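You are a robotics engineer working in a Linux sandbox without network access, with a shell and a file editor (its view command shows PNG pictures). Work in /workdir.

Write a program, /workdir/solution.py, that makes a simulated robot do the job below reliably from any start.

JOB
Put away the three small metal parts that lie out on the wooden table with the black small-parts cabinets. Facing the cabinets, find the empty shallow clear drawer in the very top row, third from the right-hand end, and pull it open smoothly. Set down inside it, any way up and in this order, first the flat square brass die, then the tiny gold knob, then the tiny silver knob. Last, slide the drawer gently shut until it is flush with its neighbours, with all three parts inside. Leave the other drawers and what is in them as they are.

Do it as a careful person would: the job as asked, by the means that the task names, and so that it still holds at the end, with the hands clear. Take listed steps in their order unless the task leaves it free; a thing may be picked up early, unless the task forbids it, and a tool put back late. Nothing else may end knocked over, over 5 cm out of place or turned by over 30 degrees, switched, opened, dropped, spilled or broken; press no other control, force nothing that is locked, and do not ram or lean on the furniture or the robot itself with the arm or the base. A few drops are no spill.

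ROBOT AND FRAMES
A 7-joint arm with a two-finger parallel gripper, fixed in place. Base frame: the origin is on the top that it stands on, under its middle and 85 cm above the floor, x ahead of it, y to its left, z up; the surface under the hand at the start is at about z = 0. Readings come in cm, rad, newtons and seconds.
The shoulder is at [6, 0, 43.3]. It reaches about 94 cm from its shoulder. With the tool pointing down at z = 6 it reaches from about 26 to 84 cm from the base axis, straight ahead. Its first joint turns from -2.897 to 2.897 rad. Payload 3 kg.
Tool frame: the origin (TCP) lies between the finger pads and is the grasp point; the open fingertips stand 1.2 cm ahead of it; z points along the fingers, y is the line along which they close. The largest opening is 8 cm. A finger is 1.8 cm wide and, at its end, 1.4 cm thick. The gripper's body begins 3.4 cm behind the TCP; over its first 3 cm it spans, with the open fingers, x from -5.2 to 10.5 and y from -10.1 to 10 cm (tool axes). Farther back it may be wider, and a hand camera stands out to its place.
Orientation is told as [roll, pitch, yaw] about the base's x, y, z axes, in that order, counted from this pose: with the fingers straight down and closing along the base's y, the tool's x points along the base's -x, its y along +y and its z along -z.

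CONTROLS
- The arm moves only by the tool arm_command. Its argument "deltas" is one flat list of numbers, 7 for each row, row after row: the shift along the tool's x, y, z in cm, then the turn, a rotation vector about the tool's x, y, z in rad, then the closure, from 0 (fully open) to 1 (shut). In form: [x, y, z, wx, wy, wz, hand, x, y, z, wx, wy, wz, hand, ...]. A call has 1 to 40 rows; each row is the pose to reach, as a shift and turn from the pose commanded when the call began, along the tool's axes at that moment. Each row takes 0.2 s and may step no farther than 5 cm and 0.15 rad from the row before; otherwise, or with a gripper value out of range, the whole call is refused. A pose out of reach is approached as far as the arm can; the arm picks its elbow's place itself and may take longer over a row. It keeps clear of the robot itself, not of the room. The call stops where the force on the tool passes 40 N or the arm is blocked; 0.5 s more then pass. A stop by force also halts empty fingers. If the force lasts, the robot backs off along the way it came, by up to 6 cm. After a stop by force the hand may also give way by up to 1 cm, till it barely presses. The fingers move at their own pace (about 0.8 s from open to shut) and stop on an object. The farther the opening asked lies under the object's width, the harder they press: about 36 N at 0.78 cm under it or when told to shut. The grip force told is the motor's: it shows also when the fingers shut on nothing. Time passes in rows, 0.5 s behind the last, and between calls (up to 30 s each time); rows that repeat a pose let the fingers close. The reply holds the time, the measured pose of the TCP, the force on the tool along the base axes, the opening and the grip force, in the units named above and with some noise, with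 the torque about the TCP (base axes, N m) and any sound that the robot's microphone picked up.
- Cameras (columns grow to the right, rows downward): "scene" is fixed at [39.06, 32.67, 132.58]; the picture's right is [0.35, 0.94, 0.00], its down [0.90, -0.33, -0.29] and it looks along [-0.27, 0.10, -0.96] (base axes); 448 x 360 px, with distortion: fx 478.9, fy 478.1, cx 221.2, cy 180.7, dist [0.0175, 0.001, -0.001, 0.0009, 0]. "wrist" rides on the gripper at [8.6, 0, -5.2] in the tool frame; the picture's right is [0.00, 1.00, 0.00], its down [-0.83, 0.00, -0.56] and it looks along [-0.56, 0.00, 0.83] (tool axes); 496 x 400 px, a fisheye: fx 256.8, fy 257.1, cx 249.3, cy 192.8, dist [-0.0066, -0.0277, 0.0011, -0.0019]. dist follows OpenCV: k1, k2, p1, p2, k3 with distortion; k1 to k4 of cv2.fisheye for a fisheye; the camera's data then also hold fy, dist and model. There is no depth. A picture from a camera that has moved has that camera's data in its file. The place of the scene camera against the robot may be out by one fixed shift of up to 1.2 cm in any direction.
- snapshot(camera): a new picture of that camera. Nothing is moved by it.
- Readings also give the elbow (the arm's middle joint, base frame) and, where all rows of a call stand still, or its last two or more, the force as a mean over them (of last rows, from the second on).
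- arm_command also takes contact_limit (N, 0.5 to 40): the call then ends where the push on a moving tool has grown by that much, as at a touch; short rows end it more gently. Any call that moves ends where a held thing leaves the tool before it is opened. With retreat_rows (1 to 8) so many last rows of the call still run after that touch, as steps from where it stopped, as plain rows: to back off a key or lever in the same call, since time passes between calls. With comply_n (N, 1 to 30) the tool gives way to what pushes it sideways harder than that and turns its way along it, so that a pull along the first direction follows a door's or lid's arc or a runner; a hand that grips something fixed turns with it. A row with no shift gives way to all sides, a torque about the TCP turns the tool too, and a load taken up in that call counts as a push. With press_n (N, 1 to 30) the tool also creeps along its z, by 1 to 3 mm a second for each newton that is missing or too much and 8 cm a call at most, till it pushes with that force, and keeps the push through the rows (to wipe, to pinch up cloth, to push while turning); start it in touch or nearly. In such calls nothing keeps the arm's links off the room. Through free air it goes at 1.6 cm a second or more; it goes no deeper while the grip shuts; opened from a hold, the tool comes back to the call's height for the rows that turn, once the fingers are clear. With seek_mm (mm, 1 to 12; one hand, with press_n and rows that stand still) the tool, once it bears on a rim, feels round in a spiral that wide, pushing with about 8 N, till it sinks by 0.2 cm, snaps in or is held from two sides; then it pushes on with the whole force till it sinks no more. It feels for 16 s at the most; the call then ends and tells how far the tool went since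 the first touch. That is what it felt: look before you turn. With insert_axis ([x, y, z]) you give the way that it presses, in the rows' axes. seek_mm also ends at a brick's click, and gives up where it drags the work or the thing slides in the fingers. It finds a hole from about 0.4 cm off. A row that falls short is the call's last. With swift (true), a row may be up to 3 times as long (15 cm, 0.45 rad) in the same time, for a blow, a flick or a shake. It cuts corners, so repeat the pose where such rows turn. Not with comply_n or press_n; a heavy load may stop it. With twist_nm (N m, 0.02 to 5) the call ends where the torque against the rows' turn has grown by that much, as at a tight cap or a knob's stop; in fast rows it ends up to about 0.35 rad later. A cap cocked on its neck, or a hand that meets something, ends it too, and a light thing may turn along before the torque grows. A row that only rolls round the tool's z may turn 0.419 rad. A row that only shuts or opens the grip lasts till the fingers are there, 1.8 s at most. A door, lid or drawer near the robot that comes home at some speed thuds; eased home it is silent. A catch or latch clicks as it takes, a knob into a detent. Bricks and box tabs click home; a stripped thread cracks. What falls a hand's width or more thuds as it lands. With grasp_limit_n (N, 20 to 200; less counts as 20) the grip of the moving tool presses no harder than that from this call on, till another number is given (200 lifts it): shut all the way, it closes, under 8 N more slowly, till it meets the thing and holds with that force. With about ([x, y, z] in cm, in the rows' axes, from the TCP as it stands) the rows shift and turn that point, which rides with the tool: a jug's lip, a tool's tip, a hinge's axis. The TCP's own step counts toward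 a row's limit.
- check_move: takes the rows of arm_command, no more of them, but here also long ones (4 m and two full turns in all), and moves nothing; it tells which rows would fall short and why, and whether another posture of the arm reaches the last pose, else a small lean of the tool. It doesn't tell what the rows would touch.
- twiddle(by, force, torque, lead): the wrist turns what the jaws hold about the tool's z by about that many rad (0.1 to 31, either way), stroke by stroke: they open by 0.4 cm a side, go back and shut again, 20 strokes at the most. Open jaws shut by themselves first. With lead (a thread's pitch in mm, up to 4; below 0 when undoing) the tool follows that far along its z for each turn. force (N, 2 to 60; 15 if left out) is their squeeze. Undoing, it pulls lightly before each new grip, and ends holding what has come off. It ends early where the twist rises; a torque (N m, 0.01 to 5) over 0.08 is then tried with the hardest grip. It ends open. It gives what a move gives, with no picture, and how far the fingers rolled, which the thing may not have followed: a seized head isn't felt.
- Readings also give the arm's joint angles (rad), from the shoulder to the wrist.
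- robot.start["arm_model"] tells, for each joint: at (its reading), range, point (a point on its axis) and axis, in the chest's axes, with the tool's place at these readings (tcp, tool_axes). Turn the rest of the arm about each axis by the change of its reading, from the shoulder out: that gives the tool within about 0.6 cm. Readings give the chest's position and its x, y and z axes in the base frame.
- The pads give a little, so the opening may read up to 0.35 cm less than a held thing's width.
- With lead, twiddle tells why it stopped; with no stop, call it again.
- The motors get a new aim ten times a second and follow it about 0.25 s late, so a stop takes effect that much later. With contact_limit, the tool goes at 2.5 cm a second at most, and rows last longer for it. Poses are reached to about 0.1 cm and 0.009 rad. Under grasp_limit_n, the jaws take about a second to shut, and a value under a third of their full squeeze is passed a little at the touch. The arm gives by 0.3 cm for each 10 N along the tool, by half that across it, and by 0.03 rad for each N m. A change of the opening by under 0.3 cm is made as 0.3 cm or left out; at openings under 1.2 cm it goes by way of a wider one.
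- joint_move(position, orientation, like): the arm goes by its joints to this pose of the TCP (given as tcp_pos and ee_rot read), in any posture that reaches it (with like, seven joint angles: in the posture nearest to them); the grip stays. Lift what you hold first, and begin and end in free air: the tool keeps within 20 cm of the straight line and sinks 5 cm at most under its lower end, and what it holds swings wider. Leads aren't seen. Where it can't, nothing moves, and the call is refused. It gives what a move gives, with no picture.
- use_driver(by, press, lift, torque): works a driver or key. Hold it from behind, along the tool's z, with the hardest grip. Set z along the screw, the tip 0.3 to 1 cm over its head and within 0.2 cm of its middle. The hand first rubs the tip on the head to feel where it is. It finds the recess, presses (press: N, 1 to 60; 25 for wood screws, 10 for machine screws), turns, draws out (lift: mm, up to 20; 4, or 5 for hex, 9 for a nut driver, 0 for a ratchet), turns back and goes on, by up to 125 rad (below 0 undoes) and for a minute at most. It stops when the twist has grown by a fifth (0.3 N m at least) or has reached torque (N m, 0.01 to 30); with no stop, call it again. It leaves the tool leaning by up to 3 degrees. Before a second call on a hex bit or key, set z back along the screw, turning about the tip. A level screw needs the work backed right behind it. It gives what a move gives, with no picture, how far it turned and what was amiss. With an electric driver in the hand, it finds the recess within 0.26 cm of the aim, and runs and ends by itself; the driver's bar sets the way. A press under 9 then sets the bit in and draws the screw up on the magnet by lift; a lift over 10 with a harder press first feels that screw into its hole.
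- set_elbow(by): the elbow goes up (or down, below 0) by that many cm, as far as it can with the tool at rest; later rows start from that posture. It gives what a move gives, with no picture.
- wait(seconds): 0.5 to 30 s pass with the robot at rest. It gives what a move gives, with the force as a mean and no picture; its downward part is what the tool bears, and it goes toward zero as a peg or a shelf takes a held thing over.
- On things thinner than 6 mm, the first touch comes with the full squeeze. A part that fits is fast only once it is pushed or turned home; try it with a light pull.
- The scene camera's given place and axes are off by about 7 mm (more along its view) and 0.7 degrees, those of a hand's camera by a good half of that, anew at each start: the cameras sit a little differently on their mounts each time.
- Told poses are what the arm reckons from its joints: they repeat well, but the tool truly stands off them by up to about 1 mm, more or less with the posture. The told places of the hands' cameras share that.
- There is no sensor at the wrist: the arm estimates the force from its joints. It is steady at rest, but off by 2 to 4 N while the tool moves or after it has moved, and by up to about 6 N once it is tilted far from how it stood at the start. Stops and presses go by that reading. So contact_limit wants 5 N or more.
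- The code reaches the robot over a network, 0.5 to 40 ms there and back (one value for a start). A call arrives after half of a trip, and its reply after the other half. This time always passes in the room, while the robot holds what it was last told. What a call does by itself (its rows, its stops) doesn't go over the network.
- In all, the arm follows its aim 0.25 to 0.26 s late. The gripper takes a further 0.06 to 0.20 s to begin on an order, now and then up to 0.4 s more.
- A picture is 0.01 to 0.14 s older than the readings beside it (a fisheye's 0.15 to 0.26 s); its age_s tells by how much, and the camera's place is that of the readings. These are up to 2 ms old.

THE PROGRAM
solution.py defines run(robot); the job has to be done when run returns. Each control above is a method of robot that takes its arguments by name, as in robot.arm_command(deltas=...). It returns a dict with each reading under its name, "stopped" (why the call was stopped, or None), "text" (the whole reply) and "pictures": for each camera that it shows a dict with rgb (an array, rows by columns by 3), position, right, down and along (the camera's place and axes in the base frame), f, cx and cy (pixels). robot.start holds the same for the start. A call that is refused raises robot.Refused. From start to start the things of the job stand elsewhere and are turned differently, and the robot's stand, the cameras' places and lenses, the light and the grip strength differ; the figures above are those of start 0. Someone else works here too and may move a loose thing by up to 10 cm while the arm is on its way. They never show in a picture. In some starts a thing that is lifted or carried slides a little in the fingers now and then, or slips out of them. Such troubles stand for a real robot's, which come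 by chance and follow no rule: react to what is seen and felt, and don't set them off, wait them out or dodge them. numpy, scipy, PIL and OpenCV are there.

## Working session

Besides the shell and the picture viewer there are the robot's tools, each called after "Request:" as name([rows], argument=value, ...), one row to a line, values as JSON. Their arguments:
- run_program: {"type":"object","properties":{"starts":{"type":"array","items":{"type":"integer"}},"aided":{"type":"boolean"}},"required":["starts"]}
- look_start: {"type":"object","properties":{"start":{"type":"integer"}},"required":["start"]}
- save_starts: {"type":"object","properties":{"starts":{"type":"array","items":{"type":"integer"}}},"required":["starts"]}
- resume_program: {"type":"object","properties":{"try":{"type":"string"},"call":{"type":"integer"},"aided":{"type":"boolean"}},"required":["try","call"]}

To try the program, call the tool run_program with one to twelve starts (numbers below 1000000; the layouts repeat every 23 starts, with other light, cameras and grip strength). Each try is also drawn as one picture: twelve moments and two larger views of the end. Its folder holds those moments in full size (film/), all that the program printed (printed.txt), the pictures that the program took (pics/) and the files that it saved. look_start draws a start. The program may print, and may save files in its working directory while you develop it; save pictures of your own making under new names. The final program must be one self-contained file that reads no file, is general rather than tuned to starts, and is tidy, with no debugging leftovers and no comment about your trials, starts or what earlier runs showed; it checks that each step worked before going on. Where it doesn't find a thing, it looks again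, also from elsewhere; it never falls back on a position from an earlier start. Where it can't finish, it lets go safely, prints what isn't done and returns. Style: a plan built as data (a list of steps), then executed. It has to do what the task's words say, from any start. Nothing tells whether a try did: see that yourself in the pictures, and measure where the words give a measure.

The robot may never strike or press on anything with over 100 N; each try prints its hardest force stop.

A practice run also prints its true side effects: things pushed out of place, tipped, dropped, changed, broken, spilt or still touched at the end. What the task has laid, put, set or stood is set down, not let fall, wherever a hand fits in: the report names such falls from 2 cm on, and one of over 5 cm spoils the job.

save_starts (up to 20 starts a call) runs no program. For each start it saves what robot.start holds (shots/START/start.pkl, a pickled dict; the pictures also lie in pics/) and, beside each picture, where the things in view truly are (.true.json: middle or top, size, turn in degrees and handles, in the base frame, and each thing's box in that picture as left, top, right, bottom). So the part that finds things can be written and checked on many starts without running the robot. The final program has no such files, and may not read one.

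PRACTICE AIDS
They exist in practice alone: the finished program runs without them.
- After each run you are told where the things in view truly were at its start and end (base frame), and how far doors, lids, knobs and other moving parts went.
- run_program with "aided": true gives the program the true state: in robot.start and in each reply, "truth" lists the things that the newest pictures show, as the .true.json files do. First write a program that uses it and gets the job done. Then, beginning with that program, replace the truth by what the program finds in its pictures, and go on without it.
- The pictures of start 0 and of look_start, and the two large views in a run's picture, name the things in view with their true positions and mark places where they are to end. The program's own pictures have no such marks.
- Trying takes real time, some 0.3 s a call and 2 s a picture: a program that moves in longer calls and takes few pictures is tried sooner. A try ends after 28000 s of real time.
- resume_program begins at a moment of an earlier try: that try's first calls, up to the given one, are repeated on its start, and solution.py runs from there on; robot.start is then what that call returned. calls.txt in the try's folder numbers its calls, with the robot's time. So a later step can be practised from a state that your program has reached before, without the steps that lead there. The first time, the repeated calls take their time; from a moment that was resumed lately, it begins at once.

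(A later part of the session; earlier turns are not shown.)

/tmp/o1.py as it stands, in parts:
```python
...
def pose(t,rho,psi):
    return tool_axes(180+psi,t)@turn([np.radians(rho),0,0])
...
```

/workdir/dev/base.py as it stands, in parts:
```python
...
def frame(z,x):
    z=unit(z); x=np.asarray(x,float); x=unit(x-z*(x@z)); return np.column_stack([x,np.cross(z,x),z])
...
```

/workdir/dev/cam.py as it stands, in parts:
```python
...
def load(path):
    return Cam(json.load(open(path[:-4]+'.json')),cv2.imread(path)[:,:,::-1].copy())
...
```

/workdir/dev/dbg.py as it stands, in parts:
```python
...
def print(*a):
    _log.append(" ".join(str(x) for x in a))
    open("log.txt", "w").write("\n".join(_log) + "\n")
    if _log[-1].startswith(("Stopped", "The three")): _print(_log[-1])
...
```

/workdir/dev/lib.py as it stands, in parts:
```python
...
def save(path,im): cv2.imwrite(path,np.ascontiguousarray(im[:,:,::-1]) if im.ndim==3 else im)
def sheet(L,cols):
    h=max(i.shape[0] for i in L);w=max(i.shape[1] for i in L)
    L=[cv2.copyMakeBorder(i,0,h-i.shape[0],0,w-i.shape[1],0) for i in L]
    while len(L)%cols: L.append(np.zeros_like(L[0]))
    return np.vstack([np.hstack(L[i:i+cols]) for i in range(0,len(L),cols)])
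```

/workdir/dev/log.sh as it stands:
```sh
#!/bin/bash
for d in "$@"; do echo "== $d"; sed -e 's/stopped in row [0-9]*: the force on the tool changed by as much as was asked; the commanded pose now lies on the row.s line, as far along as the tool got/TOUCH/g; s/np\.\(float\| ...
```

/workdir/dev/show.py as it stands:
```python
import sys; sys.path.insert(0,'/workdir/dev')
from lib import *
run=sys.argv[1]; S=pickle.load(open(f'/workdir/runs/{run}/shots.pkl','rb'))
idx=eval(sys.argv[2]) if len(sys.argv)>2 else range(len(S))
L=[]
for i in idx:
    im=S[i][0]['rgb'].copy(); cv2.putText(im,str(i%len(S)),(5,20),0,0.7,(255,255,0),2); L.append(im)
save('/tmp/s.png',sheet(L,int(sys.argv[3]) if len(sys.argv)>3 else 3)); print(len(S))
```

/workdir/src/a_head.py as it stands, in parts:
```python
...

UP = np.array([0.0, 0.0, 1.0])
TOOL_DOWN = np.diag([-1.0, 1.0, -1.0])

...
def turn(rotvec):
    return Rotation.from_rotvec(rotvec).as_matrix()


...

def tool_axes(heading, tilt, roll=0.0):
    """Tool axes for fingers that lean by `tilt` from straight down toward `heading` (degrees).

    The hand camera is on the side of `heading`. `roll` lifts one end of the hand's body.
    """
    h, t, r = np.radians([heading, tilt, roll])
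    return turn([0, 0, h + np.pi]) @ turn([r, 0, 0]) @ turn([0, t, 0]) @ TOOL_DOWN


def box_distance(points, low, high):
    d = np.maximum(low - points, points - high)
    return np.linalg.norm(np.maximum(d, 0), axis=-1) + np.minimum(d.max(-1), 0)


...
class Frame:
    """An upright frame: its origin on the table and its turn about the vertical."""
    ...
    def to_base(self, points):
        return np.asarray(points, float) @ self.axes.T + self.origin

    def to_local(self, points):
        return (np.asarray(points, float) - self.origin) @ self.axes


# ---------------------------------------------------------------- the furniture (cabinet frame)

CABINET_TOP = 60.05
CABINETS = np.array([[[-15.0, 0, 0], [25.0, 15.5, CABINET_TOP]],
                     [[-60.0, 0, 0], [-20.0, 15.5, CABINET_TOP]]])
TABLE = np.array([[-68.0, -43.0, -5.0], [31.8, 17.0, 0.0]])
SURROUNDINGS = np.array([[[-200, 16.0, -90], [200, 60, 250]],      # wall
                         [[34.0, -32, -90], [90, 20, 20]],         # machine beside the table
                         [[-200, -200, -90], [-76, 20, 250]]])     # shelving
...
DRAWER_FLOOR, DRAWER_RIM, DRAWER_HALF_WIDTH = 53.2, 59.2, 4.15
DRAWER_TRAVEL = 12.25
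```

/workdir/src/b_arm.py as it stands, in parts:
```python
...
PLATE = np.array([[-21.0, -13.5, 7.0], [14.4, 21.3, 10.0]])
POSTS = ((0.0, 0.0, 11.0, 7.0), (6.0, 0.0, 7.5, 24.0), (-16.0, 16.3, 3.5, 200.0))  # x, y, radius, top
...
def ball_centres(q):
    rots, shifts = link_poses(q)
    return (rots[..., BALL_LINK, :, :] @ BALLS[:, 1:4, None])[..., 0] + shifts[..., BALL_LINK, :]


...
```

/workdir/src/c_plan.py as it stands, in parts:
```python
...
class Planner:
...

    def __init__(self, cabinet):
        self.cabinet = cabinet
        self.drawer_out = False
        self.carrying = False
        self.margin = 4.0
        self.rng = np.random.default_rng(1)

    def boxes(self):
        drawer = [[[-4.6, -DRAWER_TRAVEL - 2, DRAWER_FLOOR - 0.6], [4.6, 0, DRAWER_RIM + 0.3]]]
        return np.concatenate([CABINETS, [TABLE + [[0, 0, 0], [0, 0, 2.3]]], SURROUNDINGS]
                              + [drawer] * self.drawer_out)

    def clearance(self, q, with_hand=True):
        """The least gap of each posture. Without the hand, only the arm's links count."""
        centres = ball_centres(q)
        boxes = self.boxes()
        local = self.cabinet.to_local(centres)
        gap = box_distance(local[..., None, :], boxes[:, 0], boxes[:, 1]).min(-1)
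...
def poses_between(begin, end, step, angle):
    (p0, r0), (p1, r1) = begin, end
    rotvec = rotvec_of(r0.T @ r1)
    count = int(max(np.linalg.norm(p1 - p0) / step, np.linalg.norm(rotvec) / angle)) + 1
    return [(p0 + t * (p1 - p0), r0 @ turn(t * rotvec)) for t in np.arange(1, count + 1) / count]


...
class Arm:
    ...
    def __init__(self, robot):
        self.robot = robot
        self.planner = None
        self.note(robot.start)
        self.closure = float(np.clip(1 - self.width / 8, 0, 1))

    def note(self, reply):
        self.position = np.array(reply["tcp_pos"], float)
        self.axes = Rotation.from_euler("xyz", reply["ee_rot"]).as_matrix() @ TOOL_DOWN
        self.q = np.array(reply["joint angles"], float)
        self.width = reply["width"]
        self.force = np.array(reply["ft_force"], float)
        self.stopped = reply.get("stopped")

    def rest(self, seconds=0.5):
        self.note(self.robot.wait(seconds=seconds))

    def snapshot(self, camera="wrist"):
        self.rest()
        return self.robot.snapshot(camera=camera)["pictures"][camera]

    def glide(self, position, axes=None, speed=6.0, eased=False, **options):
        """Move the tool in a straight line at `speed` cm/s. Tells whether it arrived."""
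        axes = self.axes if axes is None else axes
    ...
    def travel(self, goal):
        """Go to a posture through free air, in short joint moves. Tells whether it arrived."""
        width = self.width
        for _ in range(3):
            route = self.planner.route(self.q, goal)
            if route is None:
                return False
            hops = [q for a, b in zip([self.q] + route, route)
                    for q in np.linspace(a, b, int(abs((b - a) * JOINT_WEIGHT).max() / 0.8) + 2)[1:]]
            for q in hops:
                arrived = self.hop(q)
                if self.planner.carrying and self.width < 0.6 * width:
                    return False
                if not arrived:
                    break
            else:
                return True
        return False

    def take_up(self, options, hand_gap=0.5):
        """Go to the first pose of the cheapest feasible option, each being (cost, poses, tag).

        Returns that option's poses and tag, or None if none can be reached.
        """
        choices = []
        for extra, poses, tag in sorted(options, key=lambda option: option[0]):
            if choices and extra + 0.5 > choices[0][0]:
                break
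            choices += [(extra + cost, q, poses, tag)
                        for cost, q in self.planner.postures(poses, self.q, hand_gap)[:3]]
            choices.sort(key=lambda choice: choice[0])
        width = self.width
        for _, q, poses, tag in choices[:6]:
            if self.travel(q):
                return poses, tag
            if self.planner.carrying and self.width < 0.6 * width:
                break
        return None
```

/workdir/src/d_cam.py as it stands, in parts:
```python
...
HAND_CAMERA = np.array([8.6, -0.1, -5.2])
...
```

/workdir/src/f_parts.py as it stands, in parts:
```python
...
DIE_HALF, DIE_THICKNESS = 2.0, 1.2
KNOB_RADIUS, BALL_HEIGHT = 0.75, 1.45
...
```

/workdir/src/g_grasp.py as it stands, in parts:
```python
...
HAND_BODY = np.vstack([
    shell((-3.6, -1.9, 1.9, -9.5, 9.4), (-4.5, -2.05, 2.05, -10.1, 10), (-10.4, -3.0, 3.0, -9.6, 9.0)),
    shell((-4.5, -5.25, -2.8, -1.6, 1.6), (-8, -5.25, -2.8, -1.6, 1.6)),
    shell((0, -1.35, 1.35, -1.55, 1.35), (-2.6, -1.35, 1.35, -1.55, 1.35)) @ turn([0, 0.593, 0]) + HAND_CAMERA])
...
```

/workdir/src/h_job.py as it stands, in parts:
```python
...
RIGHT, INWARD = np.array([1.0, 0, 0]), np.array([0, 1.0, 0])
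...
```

```bash
cd /workdir; cat > /tmp/lim.py <<'E'
import sys,re; sys.path.insert(0,'/workdir/dev')
from lib import *
def sk(t,rho=0,psi=0):
    h,t,r=np.radians([180+psi,t,rho]); return turn([0,0,h+np.pi])@turn([0,t,0])@TOOL_DOWN@turn([r,0,0])
D=[]
for l in open('/workdir/runs/016_start7/log.txt'):
    m=re.match(r"L (\S+) (\d+) (\S+) (\S+) (\S+) ([\d.]+) .*body\", '([\d.]+)'",l)
    if m:
        y,t,z,rho,psi,x,s=map(float,m.groups()); D.append((x+s,y,z,t,rho,psi))
for l in open('/workdir/runs/017_start43/log.txt'):
    m=re.match(r"L (\d+) (\S+) \[ *([\d.]+) .*body\", '([\d.]+)'",l)
    if m:
        t,z,x,s=map(float,m.groups()); D.append((x+s,10.5,z,t,0,0))
if __name__=='__main__':
  for x,y,z,t,rho,psi in D:
    R=sk(t,rho,psi); P=HAND_BODY@R.T+(x,y,z)
    g=box_distance(P,*PLATE); i=g.argmin()
    r=np.where(P[:,2]>10,np.hypot(P[:,0]-6,P[:,1]),99); j=r.argmin()
    print(f"y{y:5.1f} t{t:3.0f} z{z} rho{rho:4.0f} psi{psi:4.0f} x{x:6.2f} plate {g[i]:5.2f} at {HAND_BODY[i]}  link0 r {r[j]:5.2f} z {P[j,2]:.1f} ang {np.degrees(np.arctan2(P[j,1],P[j,0]-6)):.0f}")
E
python3 /tmp/lim.py | head -84 | grep -v "psi *-\?30"
```

```text
y 10.7 t 45 z1.8 rho   0 psi   0 x 12.50 plate  0.21 at [  2.13 -10.06  -4.99]  link0 r  9.46 z 11.8 ang 73
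y 10.7 t 45 z1.8 rho  20 psi   0 x 12.40 plate -0.20 at [ 2.6   7.09 -7.94]  link0 r 11.05 z 12.0 ang 75
y 10.7 t 45 z1.8 rho -20 psi   0 x 16.15 plate  0.65 at [ 7.48 -1.65 -5.95]  link0 r  9.30 z 13.7 ang 48
y 10.7 t 45 z1.8 rho   0 psi  10 x 13.90 plate  0.07 at [ 2.21  9.83 -5.48]  link0 r  9.56 z 11.8 ang 62
y 10.7 t 45 z1.8 rho   0 psi -10 x 14.15 plate  0.16 at [  2.13 -10.06  -4.99]  link0 r 10.59 z 11.8 ang 67
y 10.7 t 55 z2.0 rho   0 psi   0 x 11.40 plate  0.23 at [  2.21 -10.02  -5.48]  link0 r  9.69 z 12.5 ang 69
y 10.7 t 55 z2.0 rho  20 psi   0 x 11.25 plate -0.26 at [ 2.68  7.54 -8.43]  link0 r 11.25 z 12.7 ang 72
y 10.7 t 55 z2.0 rho -20 psi   0 x 14.30 plate  1.01 at [ 7.48 -1.65 -5.95]  link0 r  9.48 z 14.0 ang 48
y 10.7 t 55 z2.0 rho   0 psi  10 x 12.75 plate  0.05 at [ 2.21  9.25 -5.48]  link0 r 10.14 z 12.5 ang 60
y 10.7 t 55 z2.0 rho   0 psi -10 x 13.15 plate  0.19 at [  2.21 -10.02  -5.48]  link0 r 10.64 z 12.5 ang 62
y 10.7 t 58 z2.3 rho   0 psi   0 x 11.30 plate  0.25 at [  2.13 -10.06  -4.99]  link0 r  9.86 z 12.9 ang 67
y 10.7 t 58 z2.3 rho  20 psi   0 x 11.15 plate -0.19 at [ 2.6   6.5  -7.94]  link0 r 11.40 z 13.1 ang 69
y 10.7 t 58 z2.3 rho -20 psi   0 x 13.80 plate  1.23 at [ 2.45 -9.89 -6.96]  link0 r  9.53 z 12.8 ang 52
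y 10.7 t 58 z2.3 rho   0 psi  10 x 12.65 plate -0.03 at [ 2.21  9.83 -5.48]  link0 r 10.45 z 12.9 ang 58
y 10.7 t 58 z2.3 rho   0 psi -10 x 13.00 plate  0.25 at [  2.13 -10.06  -4.99]  link0 r 10.74 z 12.9 ang 60
y 10.7 t 67 z3.4 rho   0 psi   0 x 11.55 plate  0.23 at [ 1.97 -9.8  -4.05]  link0 r 10.77 z 14.1 ang 57
y 10.7 t 67 z3.4 rho  20 psi   0 x 11.55 plate -0.16 at [ 2.45  7.81 -6.96]  link0 r 12.30 z 14.2 ang 60
y 10.7 t 67 z3.4 rho -20 psi   0 x 12.75 plate  0.31 at [ 2.37 -9.34 -6.47]  link0 r  9.88 z 13.8 ang 51
y 10.7 t 67 z3.4 rho   0 psi  10 x 12.90 plate  0.05 at [ 2.05 10.   -4.5 ]  link0 r 11.80 z 14.1 ang 51
y 10.7 t 67 z3.4 rho   0 psi -10 x 13.15 plate  0.20 at [ 1.97 -9.8  -4.05]  link0 r 11.52 z 14.1 ang 52
y  4.2 t 45 z1.8 rho   0 psi   0 x 18.40 plate  1.84 at [ 9.72 -1.65 -4.45]  link0 r  9.04 z 11.8 ang 16
y  4.2 t 45 z1.8 rho  20 psi   0 x 17.40 plate  1.03 at [ 8.38  1.25 -5.35]  link0 r  8.92 z 12.0 ang 28
y  4.2 t 45 z1.8 rho -20 psi   0 x 19.15 plate  1.30 at [ 9.72 -1.65 -4.45]  link0 r  8.90 z 11.2 ang 7
y  4.2 t 45 z1.8 rho   0 psi  10 x 18.25 plate  1.78 at [ 9.27  1.25 -4.75]  link0 r  9.07 z 11.8 ang 12
y  4.2 t 45 z1.8 rho   0 psi -10 x 18.40 plate  1.80 at [ 9.27 -1.65 -4.75]  link0 r  9.04 z 11.8 ang 21
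y  4.2 t 55 z2.0 rho   0 psi   0 x 16.40 plate  2.38 at [ 8.82 -1.65 -5.05]  link0 r  8.84 z 12.5 ang 17
y  4.2 t 55 z2.0 rho  20 psi   0 x 15.55 plate  1.43 at [ 7.93  1.25 -5.65]  link0 r  8.90 z 12.7 ang 28
y  4.2 t 55 z2.0 rho -20 psi   0 x 17.15 plate  1.93 at [ 9.27 -1.65 -4.75]  link0 r  8.61 z 12.0 ang 8
y  4.2 t 55 z2.0 rho   0 psi  10 x 16.25 plate  2.24 at [ 8.82  1.25 -5.05]  link0 r  8.92 z 12.5 ang 15
y  4.2 t 55 z2.0 rho   0 psi -10 x 16.55 plate  2.33 at [ 8.82 -1.65 -5.05]  link0 r  8.85 z 12.5 ang 19
y  4.2 t 58 z2.3 rho   0 psi   0 x 16.00 plate  2.74 at [ 8.82 -1.65 -5.05]  link0 r  8.99 z 12.9 ang 16
y  4.2 t 58 z2.3 rho  20 psi   0 x 15.25 plate  1.80 at [ 7.93  1.25 -5.65]  link0 r  9.13 z 13.1 ang 27
y  4.2 t 58 z2.3 rho -20 psi   0 x 16.75 plate  2.34 at [ 8.82 -1.65 -5.05]  link0 r  8.74 z 12.5 ang 7
y  4.2 t 58 z2.3 rho   0 psi  10 x 15.75 plate  2.10 at [ 1.9  9.4 -3.6]  link0 r  8.99 z 12.9 ang 15
y  4.2 t 58 z2.3 rho   0 psi -10 x 16.15 plate  2.42 at [ 1.9 -9.5 -3.6]  link0 r  8.96 z 12.9 ang 18
y  4.2 t 67 z3.4 rho   0 psi   0 x 14.75 plate  2.96 at [ 1.9 -9.5 -3.6]  link0 r  9.40 z 14.1 ang 16
y  4.2 t 67 z3.4 rho  20 psi   0 x 14.00 plate  0.95 at [ 2.21  9.83 -5.48]  link0 r  9.53 z 14.2 ang 26
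y  4.2 t 67 z3.4 rho -20 psi   0 x 15.55 plate  1.77 at [  2.05 -10.1   -4.5 ]  link0 r  9.15 z 13.8 ang 7
y  4.2 t 67 z3.4 rho   0 psi  10 x 14.50 plate  1.09 at [ 1.9  9.4 -3.6]  link0 r  9.45 z 14.1 ang 16
y  4.2 t 67 z3.4 rho   0 psi -10 x 15.00 plate  1.55 at [ 1.9 -9.5 -3.6]  link0 r  9.35 z 14.1 ang 16
y -8.0 t 45 z1.8 rho   0 psi   0 x 15.05 plate  1.30 at [ 7.48 -1.65 -5.95]  link0 r  8.59 z 11.8 ang -52
y -8.0 t 45 z1.8 rho  20 psi   0 x 17.55 plate  1.09 at [ 8.38  1.25 -5.35]  link0 r  8.98 z 13.8 ang -31
y -8.0 t 45 z1.8 rho -20 psi   0 x 12.50 plate  0.04 at [ 2.37 -2.81 -6.47]  link0 r  8.83 z 11.9 ang -71
y -8.0 t 45 z1.8 rho   0 psi  10 x 14.50 plate  0.41 at [ 2.13  9.92 -4.99]  link0 r  8.73 z 11.8 ang -58
y -8.0 t 45 z1.8 rho   0 psi -10 x 15.40 plate  1.30 at [ 7.48 -1.65 -5.95]  link0 r  8.53 z 11.8 ang -46
y -8.0 t 55 z2.0 rho   0 psi   0 x 13.00 plate  1.32 at [ 1.97 -5.07 -4.05]  link0 r  8.44 z 12.5 ang -53
y -8.0 t 55 z2.0 rho  20 psi   0 x 15.65 plate  1.47 at [ 7.93  1.25 -5.65]  link0 r  8.90 z 12.1 ang -37
y -8.0 t 55 z2.0 rho -20 psi   0 x 11.40 plate  0.01 at [ 2.37 -2.21 -6.47]  link0 r  9.09 z 12.6 ang -67
y -8.0 t 55 z2.0 rho   0 psi  10 x 13.05 plate  0.13 at [ 2.21  9.83 -5.48]  link0 r  8.65 z 12.5 ang -55
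y -8.0 t 55 z2.0 rho   0 psi -10 x 13.00 plate  0.69 at [ 2.13 -5.36 -4.99]  link0 r  8.34 z 12.5 ang -50
y -8.0 t 58 z2.3 rho   0 psi   0 x 12.50 plate  1.01 at [ 1.97 -5.07 -4.05]  link0 r  8.47 z 12.9 ang -53
y -8.0 t 58 z2.3 rho  20 psi   0 x 15.05 plate  1.72 at [ 7.93  1.25 -5.65]  link0 r  8.85 z 12.5 ang -37
y -8.0 t 58 z2.3 rho -20 psi   0 x 11.30 plate -0.01 at [ 2.37 -2.81 -6.47]  link0 r  9.28 z 13.0 ang -64
y -8.0 t 58 z2.3 rho   0 psi  10 x 13.00 plate  0.25 at [ 2.13  9.92 -4.99]  link0 r  8.86 z 12.9 ang -52
y -8.0 t 58 z2.3 rho   0 psi -10 x 12.40 plate  0.34 at [ 2.13 -4.77 -4.99]  link0 r  8.38 z 12.9 ang -51
y -8.0 t 67 z3.4 rho   0 psi   0 x 12.65 plate  0.93 at [ 1.9  -5.37 -3.6 ]  link0 r  9.68 z 14.1 ang -44
y -8.0 t 67 z3.4 rho  20 psi   0 x 14.05 plate  0.97 at [ 2.21  9.83 -5.48]  link0 r  9.35 z 13.8 ang -35
y -8.0 t 67 z3.4 rho -20 psi   0 x 12.00 plate  0.25 at [ 2.13 -3.01 -4.99]  link0 r 10.54 z 14.1 ang -52
y -8.0 t 67 z3.4 rho   0 psi  10 x 13.50 plate  0.38 at [ 1.97  9.7  -4.05]  link0 r 10.12 z 14.1 ang -42
y -8.0 t 67 z3.4 rho   0 psi -10 x 12.50 plate  0.24 at [ 1.97 -5.07 -4.05]  link0 r  9.78 z 14.1 ang -44
```

```bash
cd /workdir; dev/log.sh 015_start9; python3 dev/show.py 015_start9 "range(5,12)" 4
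```

```text
== 015_start9
refit [12.95 58.33  0.78] [ 0.77  0.49 -0.67  0.   -0.   -0.01] 59
seen {'die': 'die', ([20.97, 33.22,  0.6 ]), angle=(82), score=(0.89)), 'gold': 'gold', ([22.22, 18.93,  1.45]), angle=None, score=(0.88)), 'silver': 'silver', ([19.91, 14.51,  1.45]), angle=None, score=(0.71))}
refit [13.03 58.01  0.78] [ 0.64  0.32 -0.8   0.    0.   -0.01] 76
feel -0.26 TOUCH [0.4 0.7 2.5]
tab 5.57 [-2.76  1.34  3.3 ] [-0.08 -1.61 56.75]
pulled 5.57 [-5.09  0.98  2.2 ] [ -0.04 -13.92  56.72]
close Grasp(heading=(172), tilt=33) 'die', ([21.18, 33.28,  0.6 ]), angle=(82), score=(0.82))
grip 3.96 None [22.29 33.2   1.97] [22.26 33.13  1.95]
lift 3.96 None
carried 3.96 None
down [-0.88 -5.29 56.75] 3.96 TOUCH [ 0.5  0.2 -0.2]
close Grasp(heading=(-130.59), tilt=33) 'gold', ([22.44, 19.14,  1.45]), angle=None, score=(0.92))
grip 1.43 None [22.62 19.35  1.92] [22.62 19.35  1.87]
lift 1.43 None
carried 1.41 None
down [ -0.01 -10.35  55.79] 1.41 None [ 0.3 -1.4 -0.2]
close Grasp(heading=(-133.78), tilt=48) 'silver', ([20.24, 14.02,  1.45]), angle=None, score=(0.70))
grip 1.39 None [20.53 14.32  1.74] [20.5  14.29  1.78]
lift 1.39 None
carried 1.39 None
down [ 0.1  -8.36 56.78] 1.39 TOUCH [-1.1  0.8  2.6]
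  ~ 172.1 ['heard: click']
feel -0.01 TOUCH [0.6 0.  2. ]
The three parts are in the drawer, and it is shut.Traceback (most recent call last):
  File "/workdir/dev/show.py", line 7, in <module>
    im=S[i][0]['rgb'].copy(); cv2.putText(im,str(i%len(S)),(5,20),0,0.7,(255,255,0),2); L.append(im)
       ~^^^
IndexError: list index out of range
```

View /tmp/s.png

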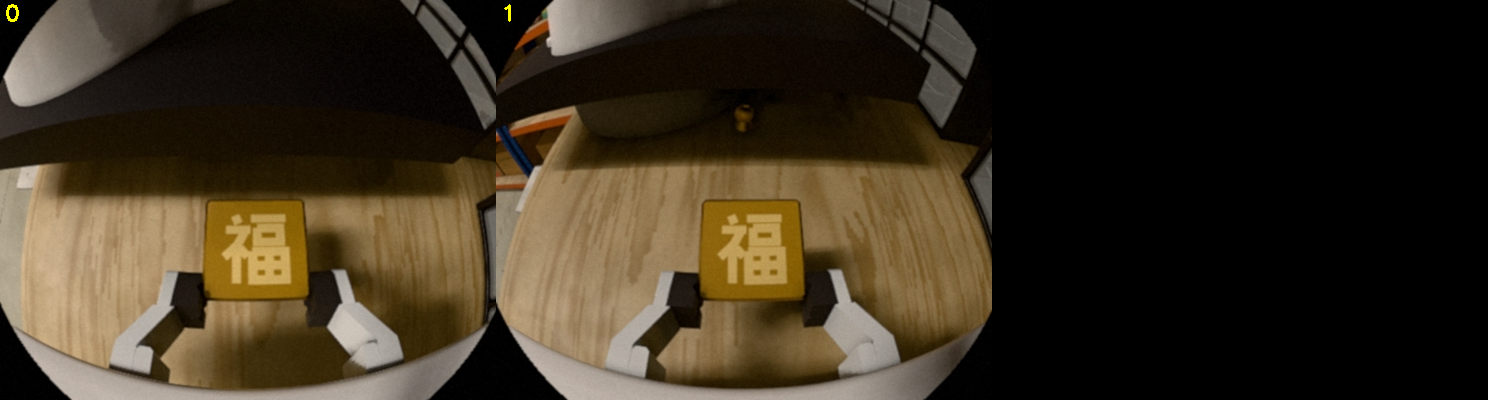

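```bash
cd /workdir; python3 - <<'E'
import sys; sys.path.insert(0,'dev')
from lib import *
L=[]
for r in ('015_start9','015_start0','015_start18'):
    S=pickle.load(open(f'runs/{r}/shots.pkl','rb'))
    for s in S:
        if s[0]['position'][2]>66 and s[0]['along'][2]<-0.7: L.append(s[0]['rgb'])
save('/tmp/s.png',sheet(L,3))
E
```

```text
(no output)
```

View /tmp/s.png

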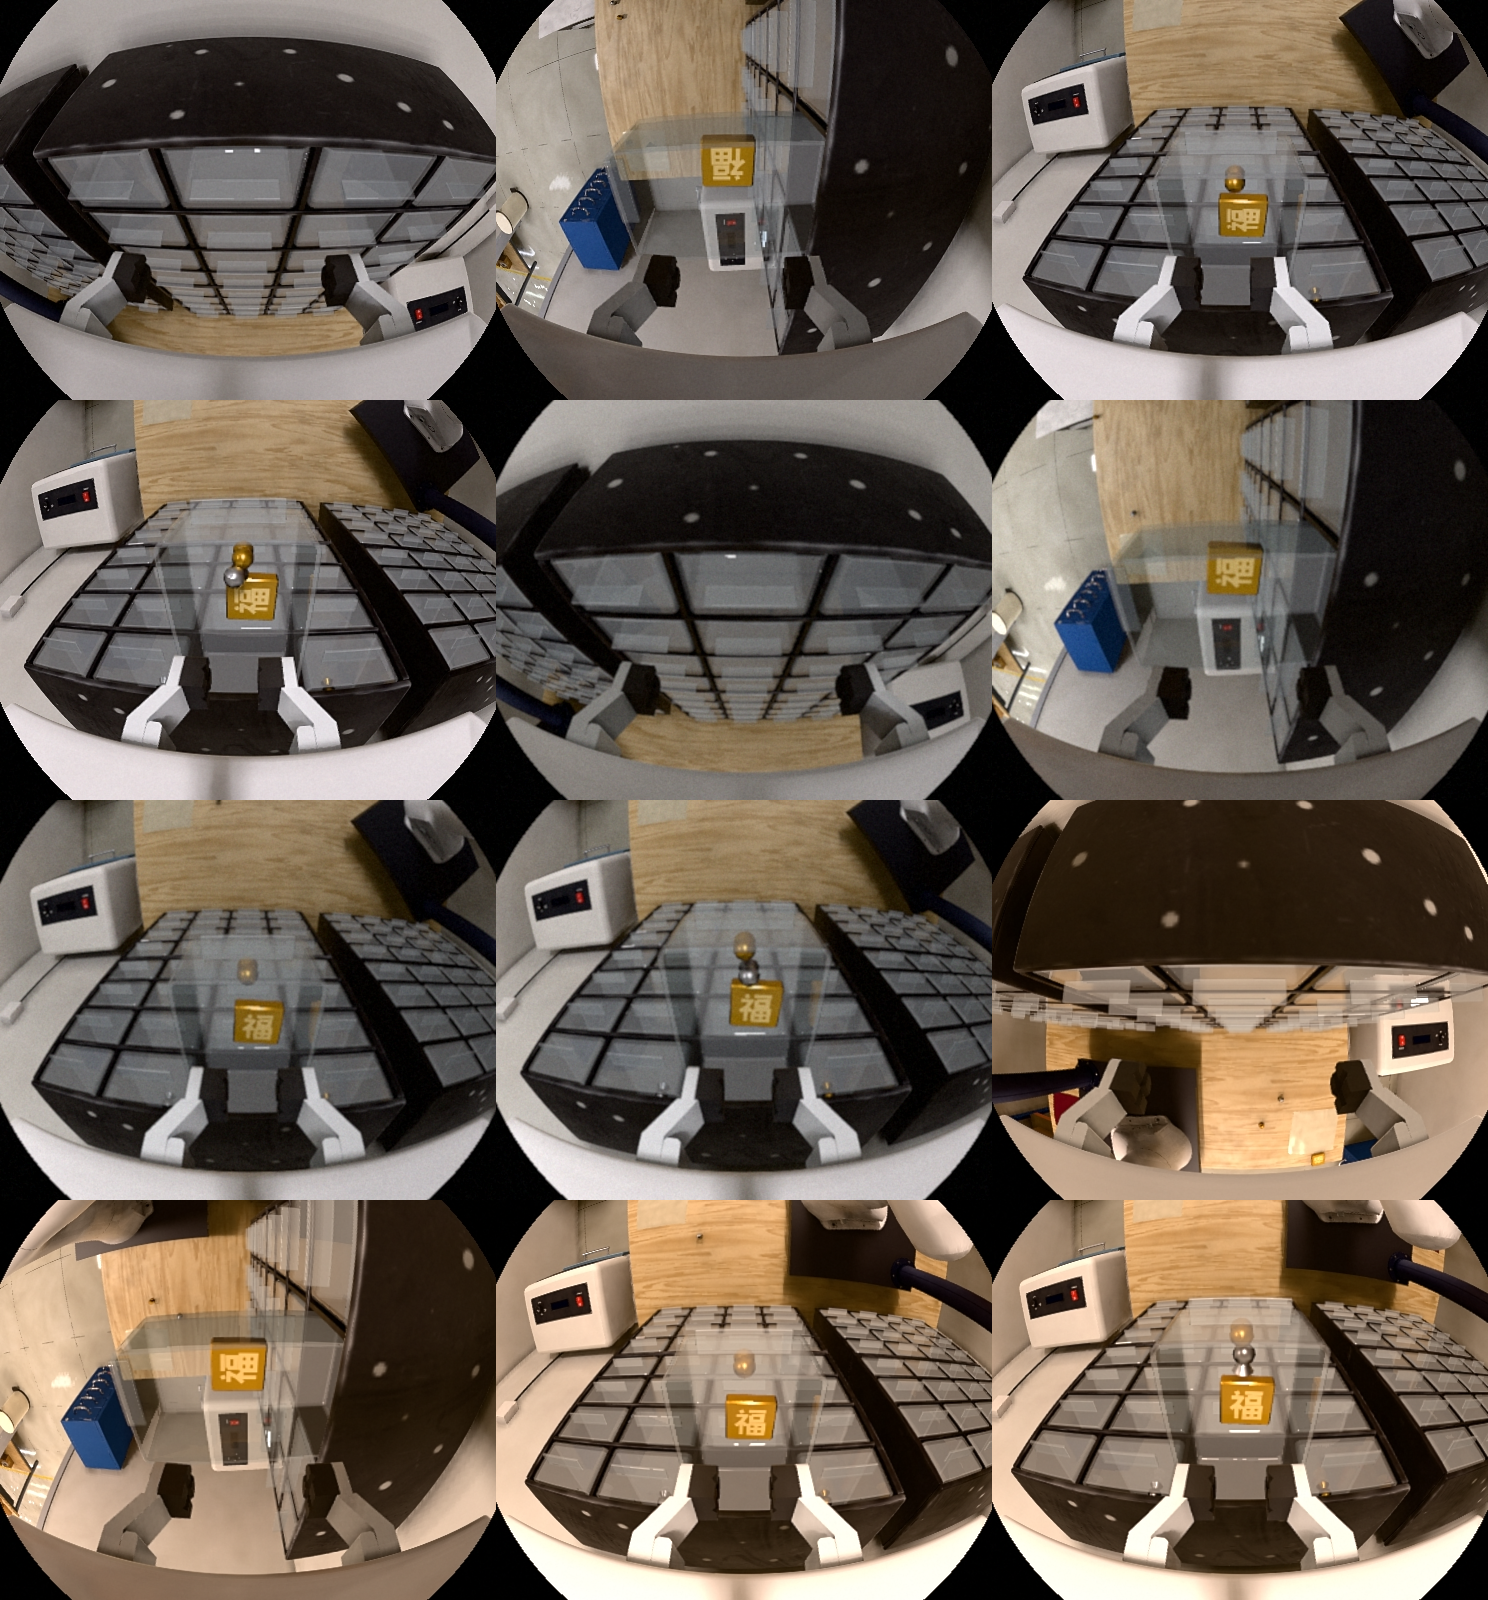

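```bash
cd /workdir; cp -r src /tmp/src_v1; python3 - <<'E'
import re
def sub(f,a,b):
    s=open(f).read(); assert a in s,(f,a); open(f,'w').write(s.replace(a,b))
sub('src/a_head.py','''def tool_axes(heading, tilt, roll=0.0):
    """Tool axes for fingers that lean by `tilt` from straight down toward `heading` (degrees).

    The hand camera is on the side of `heading`. `roll` lifts one end of the hand's body.
    """
    h, t, r = np.radians([heading, tilt, roll])
    return turn([0, 0, h + np.pi]) @ turn([r, 0, 0]) @ turn([0, t, 0]) @ TOOL_DOWN
''','''def tool_axes(heading, tilt, skew=0.0):
    """Tool axes for fingers that lean by `tilt` from straight down toward `heading` (degrees).

    The hand camera is on the side of `heading`. `skew` then swings the fingers about the tool's x.
    """
    h, t, s = np.radians([heading, tilt, skew])
    return turn([0, 0, h + np.pi]) @ turn([0, t, 0]) @ TOOL_DOWN @ turn([s, 0, 0])
''')
sub('src/a_head.py','''    def to_local(self, points):
        return (np.asarray(points, float) - self.origin) @ self.axes
''','''    def to_local(self, points):
        return (np.asarray(points, float) - self.origin) @ self.axes

    def poses(self, moves):
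        """Base-frame tool poses for (position, tool axes) given in this frame."""
        return [(self.to_base(position), self.axes @ axes) for position, axes in moves]

    def shifted(self, offset):
        return Frame(*self.to_base(offset)[:2], self.pose[2])
''')
sub('src/a_head.py','''UP = np.array([0.0, 0.0, 1.0])
''','''RIGHT, INWARD, UP = np.eye(3)
''')
sub('src/c_plan.py','''    def __init__(self, cabinet):
        self.cabinet = cabinet
''','''    def __init__(self, cabinet, parts):
        self.cabinet = cabinet
        self.parts = parts
''')
sub('src/c_plan.py','''    def boxes(self):
        drawer = [[[-4.6, -DRAWER_TRAVEL - 2, DRAWER_FLOOR - 0.6], [4.6, 0, DRAWER_RIM + 0.3]]]
        return np.concatenate([CABINETS, [TABLE + [[0, 0, 0], [0, 0, 2.3]]], SURROUNDINGS]
                              + [drawer] * self.drawer_out)

    def clearance(self, q, with_hand=True):
        """The least gap of each posture. Without the hand, only the arm's links count."""
        centres = ball_centres(q)
        boxes = self.boxes()
''','''    def boxes(self, parts_anywhere):
        boxes = [*CABINETS, *SURROUNDINGS, TABLE + [[0, 0, 0], [0, 0, 2.3 * parts_anywhere]]]
        boxes += [self.cabinet.to_local(part.centre) + [[-2, -2, -2], [2, 2, 0.8]] for part in self.parts.values()]
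        if self.drawer_out:
            boxes.append([[-4.6, -DRAWER_TRAVEL - 2, DRAWER_FLOOR - 0.6], [4.6, 0, DRAWER_RIM + 0.3]])
        return np.array(boxes)

    def clearance(self, q, with_hand=True):
        """The least gap of each posture. Without the hand, only the arm's links count."""
        centres = ball_centres(q)
        boxes = self.boxes(with_hand)
''')
sub('src/c_plan.py','''    def rest(self, seconds=0.5):
        self.note(self.robot.wait(seconds=seconds))
''','''    def rest(self, seconds=0.5):
        self.note(self.robot.wait(seconds=seconds))

    def dropped(self):
        """Whether the fingers have been told to grip and have shut on nothing."""
        if self.closure == 1 and self.stopped:
            self.rest(1.0)
        return self.closure == 1 and self.width < 0.4
''')
sub('src/c_plan.py','''        width = self.width
        for _ in range(3):
            route = self.planner.route(self.q, goal)
''','''        self.planner.carrying = self.closure == 1
        for _ in range(3):
            route = self.planner.route(self.q, goal)
''')
sub('src/c_plan.py','''                if self.planner.carrying and self.width < 0.6 * width:
                    return False
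''','''                if self.dropped():
                    return False
''')
sub('src/c_plan.py','''        width = self.width
        for _, q, poses, tag in choices[:6]:
            if self.travel(q):
                return poses, tag
            if self.planner.carrying and self.width < 0.6 * width:
                break
''','''        for _, q, poses, tag in choices[:6]:
            if self.travel(q):
                return poses, tag
            if self.dropped():
                break
''')
E
cat > src/g_grasp.py <<'E'


# ---------------------------------------------------------------- grasps

FINGER_TIP, FINGER_HALF = 1.2, 0.9
APPROACH_OPENING = {"die": 6.2, "gold": 3.8, "silver": 3.8}
HELD_WIDTH = {"die": (3.5, 4.4), "gold": (0.8, 2.4), "silver": (0.8, 2.4)}
LOW_TILT = 50               # from this tilt on, the hand comes in level instead of from above
RIM_HEADINGS = (180, 90, 270)
RAKE_LEAN, RAKE_HEIGHT = 15, 4.48

# `reach` is how far ahead of the TCP a knob's ball is taken.
Grasp = collections.namedtuple("Grasp", "heading tilt skew reach", defaults=(0, 0.5))


def shell(*sections):
    """Points on a solid that runs through rectangles given as (z, x from, x to, y from, y to)."""
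    points = []
    for a, b in zip(sections, sections[1:]):
        for z, x0, x1, y0, y1 in np.linspace(a, b, int(abs(a[0] - b[0]) / 0.5) + 2):
            points += [(x, y, z) for x in (x0, x1) for y in np.linspace(y0, y1, int((y1 - y0) / 0.6) + 2)]
            points += [(x, y, z) for y in (y0, y1) for x in np.linspace(x0, x1, int((x1 - x0) / 0.6) + 2)]
    return np.array(points)


FINGER = shell((1.2, -0.9, 0.9, 0, 1.3), (-0.8, -0.9, 0.9, 0, 1.5), (-2.4, -1.05, 1.05, 0.5, 2.5),
               (-3.7, -1.05, 1.05, 0.5, 2.6))
HAND_BODY = np.vstack([
    shell((-3.6, -1.9, 1.9, -9.5, 9.4), (-4.5, -2.1, 2.1, -10.1, 10), (-8.5, -2.2, 2.2, -9.8, 9.3),
          (-10.4, -3.0, 3.0, -9.6, 9.0)),
    shell((-4.5, -5.25, -2.8, -1.6, 1.6), (-8, -5.25, -2.8, -1.6, 1.6)),
    shell((0, -1.35, 1.35, -1.55, 1.35), (-2.6, -1.35, 1.35, -1.55, 1.35)) @ turn([0, 0.593, 0]) + HAND_CAMERA])


def finger_points(opening):
    finger = FINGER + (0, opening / 2, 0)
    return np.vstack([finger, finger * (1, -1, 1)])


def hand_gap(pose, opening, cabinet, others):
    """The least gap between the hand and the robot's stand, the cabinets or other parts."""
    points = np.vstack([HAND_BODY, finger_points(opening)]) @ pose[1].T + pose[0]
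    gaps = [box_distance(points, *PLATE), -cabinet.to_local(points)[:, 1] - 0.4]
    gaps += [np.maximum(np.hypot(points[:, 0] - x, points[:, 1] - y) - radius - 1.1 * (top > 10), points[:, 2] - top)
             for x, y, radius, top in POSTS]
    gaps += [np.linalg.norm(points - part.centre, axis=1) - (3.2 if part.kind == "die" else 1.5) for part in others]
    return min(gap.min() for gap in gaps)


def path_gap(poses, opening, cabinet, others):
    path = poses[:1] + [pose for leg in zip(poses, poses[1:]) for pose in poses_between(*leg, 3.0, 0.3)]
    return min(hand_gap(pose, opening, cabinet, others) for pose in path)


def grasp_poses(part, grasp, floor=0.25):
    """Tool poses to look at a part from, to pass, and to take it with the fingertips above `floor`.

    Parts are taken near the fingertips, so that they reach down to the drawer's floor.
    """
    axes = tool_axes(*grasp[:3])
    lean = np.sin(np.radians(grasp.tilt))
    ahead = turn(np.radians(grasp.heading) * UP)[:, 0]
    lowest = max(floor - (finger_points(APPROACH_OPENING[part.kind]) @ axes[2]).min(),
                 floor - 0.1 - (HAND_BODY @ axes[2]).min())
    if part.kind == "die":
        position = (part.centre - 2.0 * lean * ahead) * (1, 1, 0) + (lowest + 0.25 * (grasp.tilt < 10)) * UP
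    else:
        position = part.centre - grasp.reach * axes[:, 2]
        position[2] = max(position[2], lowest)
    if grasp.tilt >= LOW_TILT:
        look, passing = 4.5 * UP - 13 * ahead, 0.5 * UP - 4 * ahead
    else:
        look = 2.5 * lean * UP - 7 * axes[:, 2]
        passing = 0.4 * look
    return [(position + offset, axes) for offset in (look, passing, 0)]


def usual_grasps(part):
    """Grasps from above that suit setting the part down in the drawer, as (cost, grasp)."""
    inward = np.degrees(np.arctan2(-part.centre[1], 6 - part.centre[0]))
    headings = inward + np.arange(0, 360, 22.5) if part.angle is None else part.angle + np.arange(0, 360, 90)
    tilts = {33: 0, 20: 0.4, 45: 0.4, 0: 0.9} if part.kind == "die" else {0: 0, 18: 0.3, 33: 0.6, 48: 0.9}
    return [(cost + 0.2 * (1 - np.cos(np.radians(heading - inward))), Grasp(heading, tilt))
            for heading in headings for tilt, cost in tilts.items()]


def low_grasps(part):
    """Nearly level grasps, which reach under the rim of the robot's stand, as (cost, grasp)."""
    if part.kind == "die":
        return [(0, Grasp(part.angle + heading, 55)) for heading in range(0, 360, 90)]
    grasps = itertools.product(RIM_HEADINGS, (50, 54, 58), (0, -10, 10, -18, 18), (0.5, 0.7, 0.9))
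    return [(0, Grasp(*grasp)) for grasp in grasps]


def grasp_options(part, grasps, cabinet, others, least_gap=0.3):
    """Those of the (cost, grasp) for which the hand has room, as (cost, poses, grasp)."""
    options, opening = [], APPROACH_OPENING[part.kind]
    for cost, grasp in grasps:
        poses = grasp_poses(part, grasp)
        if part.kind != "die":
            across, _, ahead = (part.centre - poses[-1][0]) @ poses[-1][1]
            on_pad = min(FINGER_TIP - ahead, FINGER_HALF - abs(across))
            if on_pad < 0.1:
                continue
            cost += 4 * max(0.45 - on_pad, 0)
        if hand_gap(poses[-1], opening, cabinet, others) > least_gap:
            gap = path_gap(poses, opening, cabinet, others)
            if gap > least_gap:
                options.append((cost + 0.5 * max(1.8 - gap, 0), poses, grasp))
    return options


def rake_options(knob, press, cabinet, others):
    """Strokes that pass the die over a knob, lower its far edge behind the ball and draw back.

    The die slopes down ahead of the fingers, and its underside comes `press` below the ball's skin.
    """
    options, drop = [], RAKE_HEIGHT - knob.centre[2]
    for heading, behind in itertools.product(RIM_HEADINGS, np.arange(2.3, 3.5, 0.05)):
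        slope = np.arccos((DIE_THICKNESS / 2 + KNOB_RADIUS - press) / np.hypot(drop, behind)) - np.arctan2(behind, drop)
        level, hooked = tool_axes(0, 80), tool_axes(0, min(90 + RAKE_LEAN - np.degrees(slope), 79.5))
        poses = Frame(*knob.centre[:2], np.radians(heading)).poses([
            ((-19, 0, 11), level), ((-8, 0, 5), level), ((-behind - 0.2, 0, 4.9), level),
            ((-behind, 0, RAKE_HEIGHT), hooked), ((-behind - 8, 0, RAKE_HEIGHT), hooked),
            ((-behind - 7.7, 0, 6.2), level), ((-19, 0, 11), level)])
        if hand_gap(poses[3], 4, cabinet, others) > 0.36 and path_gap(poses, 4, cabinet, others) > 0.3:
            options.append((3 * behind, poses, None))
    return options
E
python3 /tmp/lim.py | awk '{print}' | grep -v "psi *-\?30" | awk '$0 ~ /plate +(-|0\.[0-5])/' | cut -c1-90
```

```text
y 10.7 t 45 z1.8 rho   0 psi   0 x 12.50 plate  0.23 at [  2.11 -10.07  -4.94]  link0 r  9
y 10.7 t 45 z1.8 rho  20 psi   0 x 12.40 plate  0.09 at [ 2.18  5.94 -7.61]  link0 r 11.05
y 10.7 t 45 z1.8 rho   0 psi  10 x 13.90 plate  0.07 at [ 2.12  9.84 -5.39]  link0 r  9.56
y 10.7 t 45 z1.8 rho   0 psi -10 x 14.15 plate  0.21 at [  2.11 -10.07  -4.94]  link0 r 10
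y 10.7 t 55 z2.0 rho   0 psi   0 x 11.40 plate  0.26 at [  2.12 -10.03  -5.39]  link0 r  9
y 10.7 t 55 z2.0 rho  20 psi   0 x 11.25 plate  0.09 at [ 2.2   7.51 -8.5 ]  link0 r 11.25
y 10.7 t 55 z2.0 rho   0 psi  10 x 12.75 plate  0.15 at [ 2.13  9.77 -5.83]  link0 r 10.14
y 10.7 t 55 z2.0 rho   0 psi -10 x 13.15 plate  0.23 at [  2.12 -10.03  -5.39]  link0 r 10
y 10.7 t 58 z2.3 rho   0 psi   0 x 11.30 plate  0.29 at [  2.11 -10.07  -4.94]  link0 r  9
y 10.7 t 58 z2.3 rho  20 psi   0 x 11.15 plate  0.07 at [ 2.2   8.11 -8.5 ]  link0 r 11.40
y 10.7 t 58 z2.3 rho   0 psi  10 x 12.65 plate  0.04 at [ 2.12  9.84 -5.39]  link0 r 10.45
y 10.7 t 58 z2.3 rho   0 psi -10 x 13.00 plate  0.25 at [  2.12 -10.03  -5.39]  link0 r 10
y 10.7 t 67 z3.4 rho   0 psi   0 x 11.55 plate  0.20 at [ 2.   -9.8  -4.05]  link0 r 10.77
y 10.7 t 67 z3.4 rho  20 psi   0 x 11.55 plate  0.05 at [ 2.16  6.65 -6.72]  link0 r 12.30
y 10.7 t 67 z3.4 rho -20 psi   0 x 12.75 plate  0.51 at [ 2.16 -9.93 -6.72]  link0 r  9.88
y 10.7 t 67 z3.4 rho   0 psi  10 x 12.90 plate  0.03 at [ 2.1 10.  -4.5]  link0 r 11.80 z 
y 10.7 t 67 z3.4 rho   0 psi -10 x 13.15 plate  0.18 at [ 2.   -9.8  -4.05]  link0 r 11.52
y -8.0 t 45 z1.8 rho -20 psi   0 x 12.50 plate  0.21 at [ 2.14 -2.82 -6.28]  link0 r  8.83
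y -8.0 t 45 z1.8 rho   0 psi  10 x 14.50 plate  0.41 at [ 2.11  9.92 -4.94]  link0 r  8.73
y -8.0 t 55 z2.0 rho -20 psi   0 x 11.40 plate  0.22 at [ 2.16 -2.83 -6.72]  link0 r  9.09
y -8.0 t 55 z2.0 rho   0 psi  10 x 13.05 plate  0.19 at [ 2.12  9.84 -5.39]  link0 r  8.65
y -8.0 t 58 z2.3 rho -20 psi   0 x 11.30 plate  0.19 at [ 2.16 -3.42 -6.72]  link0 r  9.28
y -8.0 t 58 z2.3 rho   0 psi  10 x 13.00 plate  0.29 at [ 2.12  9.84 -5.39]  link0 r  8.86
y -8.0 t 58 z2.3 rho   0 psi -10 x 12.40 plate  0.35 at [ 2.11 -4.78 -4.94]  link0 r  8.38
y -8.0 t 67 z3.4 rho -20 psi   0 x 12.00 plate  0.26 at [ 2.11 -3.01 -4.94]  link0 r 10.54
y -8.0 t 67 z3.4 rho   0 psi  10 x 13.50 plate  0.36 at [ 2.    9.7  -4.05]  link0 r 10.12
y -8.0 t 67 z3.4 rho   0 psi -10 x 12.50 plate  0.21 at [ 2.   -5.07 -4.05]  link0 r  9.78
y 10.5 t 60 z3.0 rho   0 psi   0 x 12.00 plate  0.27 at [ 2.   -9.8  -4.05]  link0 r 10.16
y 10.5 t 60 z3.3 rho   0 psi   0 x 12.30 plate  0.26 at [ 1.9 -9.5 -3.6]  link0 r 10.31 z 
y 10.5 t 60 z3.6 rho   0 psi   0 x 12.50 plate  0.27 at [ 1.9 -9.5 -3.6]  link0 r 10.41 z 
y 10.5 t 60 z3.9 rho   0 psi   0 x 12.60 plate  0.37 at [ 1.9 -9.5 -3.6]  link0 r 10.47 z 
y 10.5 t 63 z3.0 rho   0 psi   0 x 11.70 plate  0.37 at [  2.1 -10.1  -4.5]  link0 r 10.29
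y 10.5 t 63 z3.3 rho   0 psi   0 x 12.00 plate  0.31 at [ 2.   -9.8  -4.05]  link0 r 10.45
y 10.5 t 63 z3.6 rho   0 psi   0 x 12.30 plate  0.26 at [ 1.9 -9.5 -3.6]  link0 r 10.61 z 
y 10.5 t 63 z3.9 rho   0 psi   0 x 12.40 plate  0.35 at [ 1.9 -9.5 -3.6]  link0 r 10.66 z 
y 10.5 t 65 z3.0 rho   0 psi   0 x 11.40 plate  0.27 at [  2.1 -10.1  -4.5]  link0 r 10.33
y 10.5 t 65 z3.3 rho   0 psi   0 x 11.80 plate  0.29 at [ 2.   -9.8  -4.05]  link0 r 10.54
y 10.5 t 65 z3.6 rho   0 psi   0 x 12.20 plate  0.30 at [ 1.9 -9.5 -3.6]  link0 r 10.76 z 
y 10.5 t 65 z3.9 rho   0 psi   0 x 12.30 plate  0.36 at [ 1.9 -9.5 -3.6]  link0 r 10.82 z 
y 10.5 t 67 z3.0 rho   0 psi   0 x 11.10 plate  0.31 at [  2.1 -10.1  -4.5]  link0 r 10.36
y 10.5 t 67 z3.3 rho   0 psi   0 x 11.60 plate  0.31 at [ 2.   -9.8  -4.05]  link0 r 10.63
y 10.5 t 67 z3.6 rho   0 psi   0 x 11.90 plate  0.25 at [ 1.9 -9.5 -3.6]  link0 r 10.80 z 
y 10.5 t 67 z3.9 rho   0 psi   0 x 12.20 plate  0.37 at [ 1.9 -9.5 -3.6]  link0 r 10.98 z 
y 10.5 t 70 z3.0 rho   0 psi   0 x 10.50 plate  0.33 at [  2.11 -10.07  -4.94]  link0 r 10
y 10.5 t 70 z3.3 rho   0 psi   0 x 11.10 plate  0.28 at [  2.1 -10.1  -4.5]  link0 r 10.67
y 10.5 t 70 z3.6 rho   0 psi   0 x 11.60 plate  0.35 at [ 2.   -9.8  -4.05]  link0 r 10.95
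y 10.5 t 70 z3.9 rho   0 psi   0 x 11.90 plate  0.25 at [ 1.9 -9.5 -3.6]  link0 r 11.13 z 
y 10.5 t 73 z3.3 rho   0 psi   0 x 10.50 plate  0.32 at [  2.11 -10.07  -4.94]  link0 r 10
y 10.5 t 73 z3.6 rho   0 psi   0 x 11.10 plate  0.30 at [ 2.   -9.8  -4.05]  link0 r 10.99
y 10.5 t 73 z3.9 rho   0 psi   0 x 11.70 plate  0.30 at [ 1.9 -9.5 -3.6]  link0 r 11.35 z 
```

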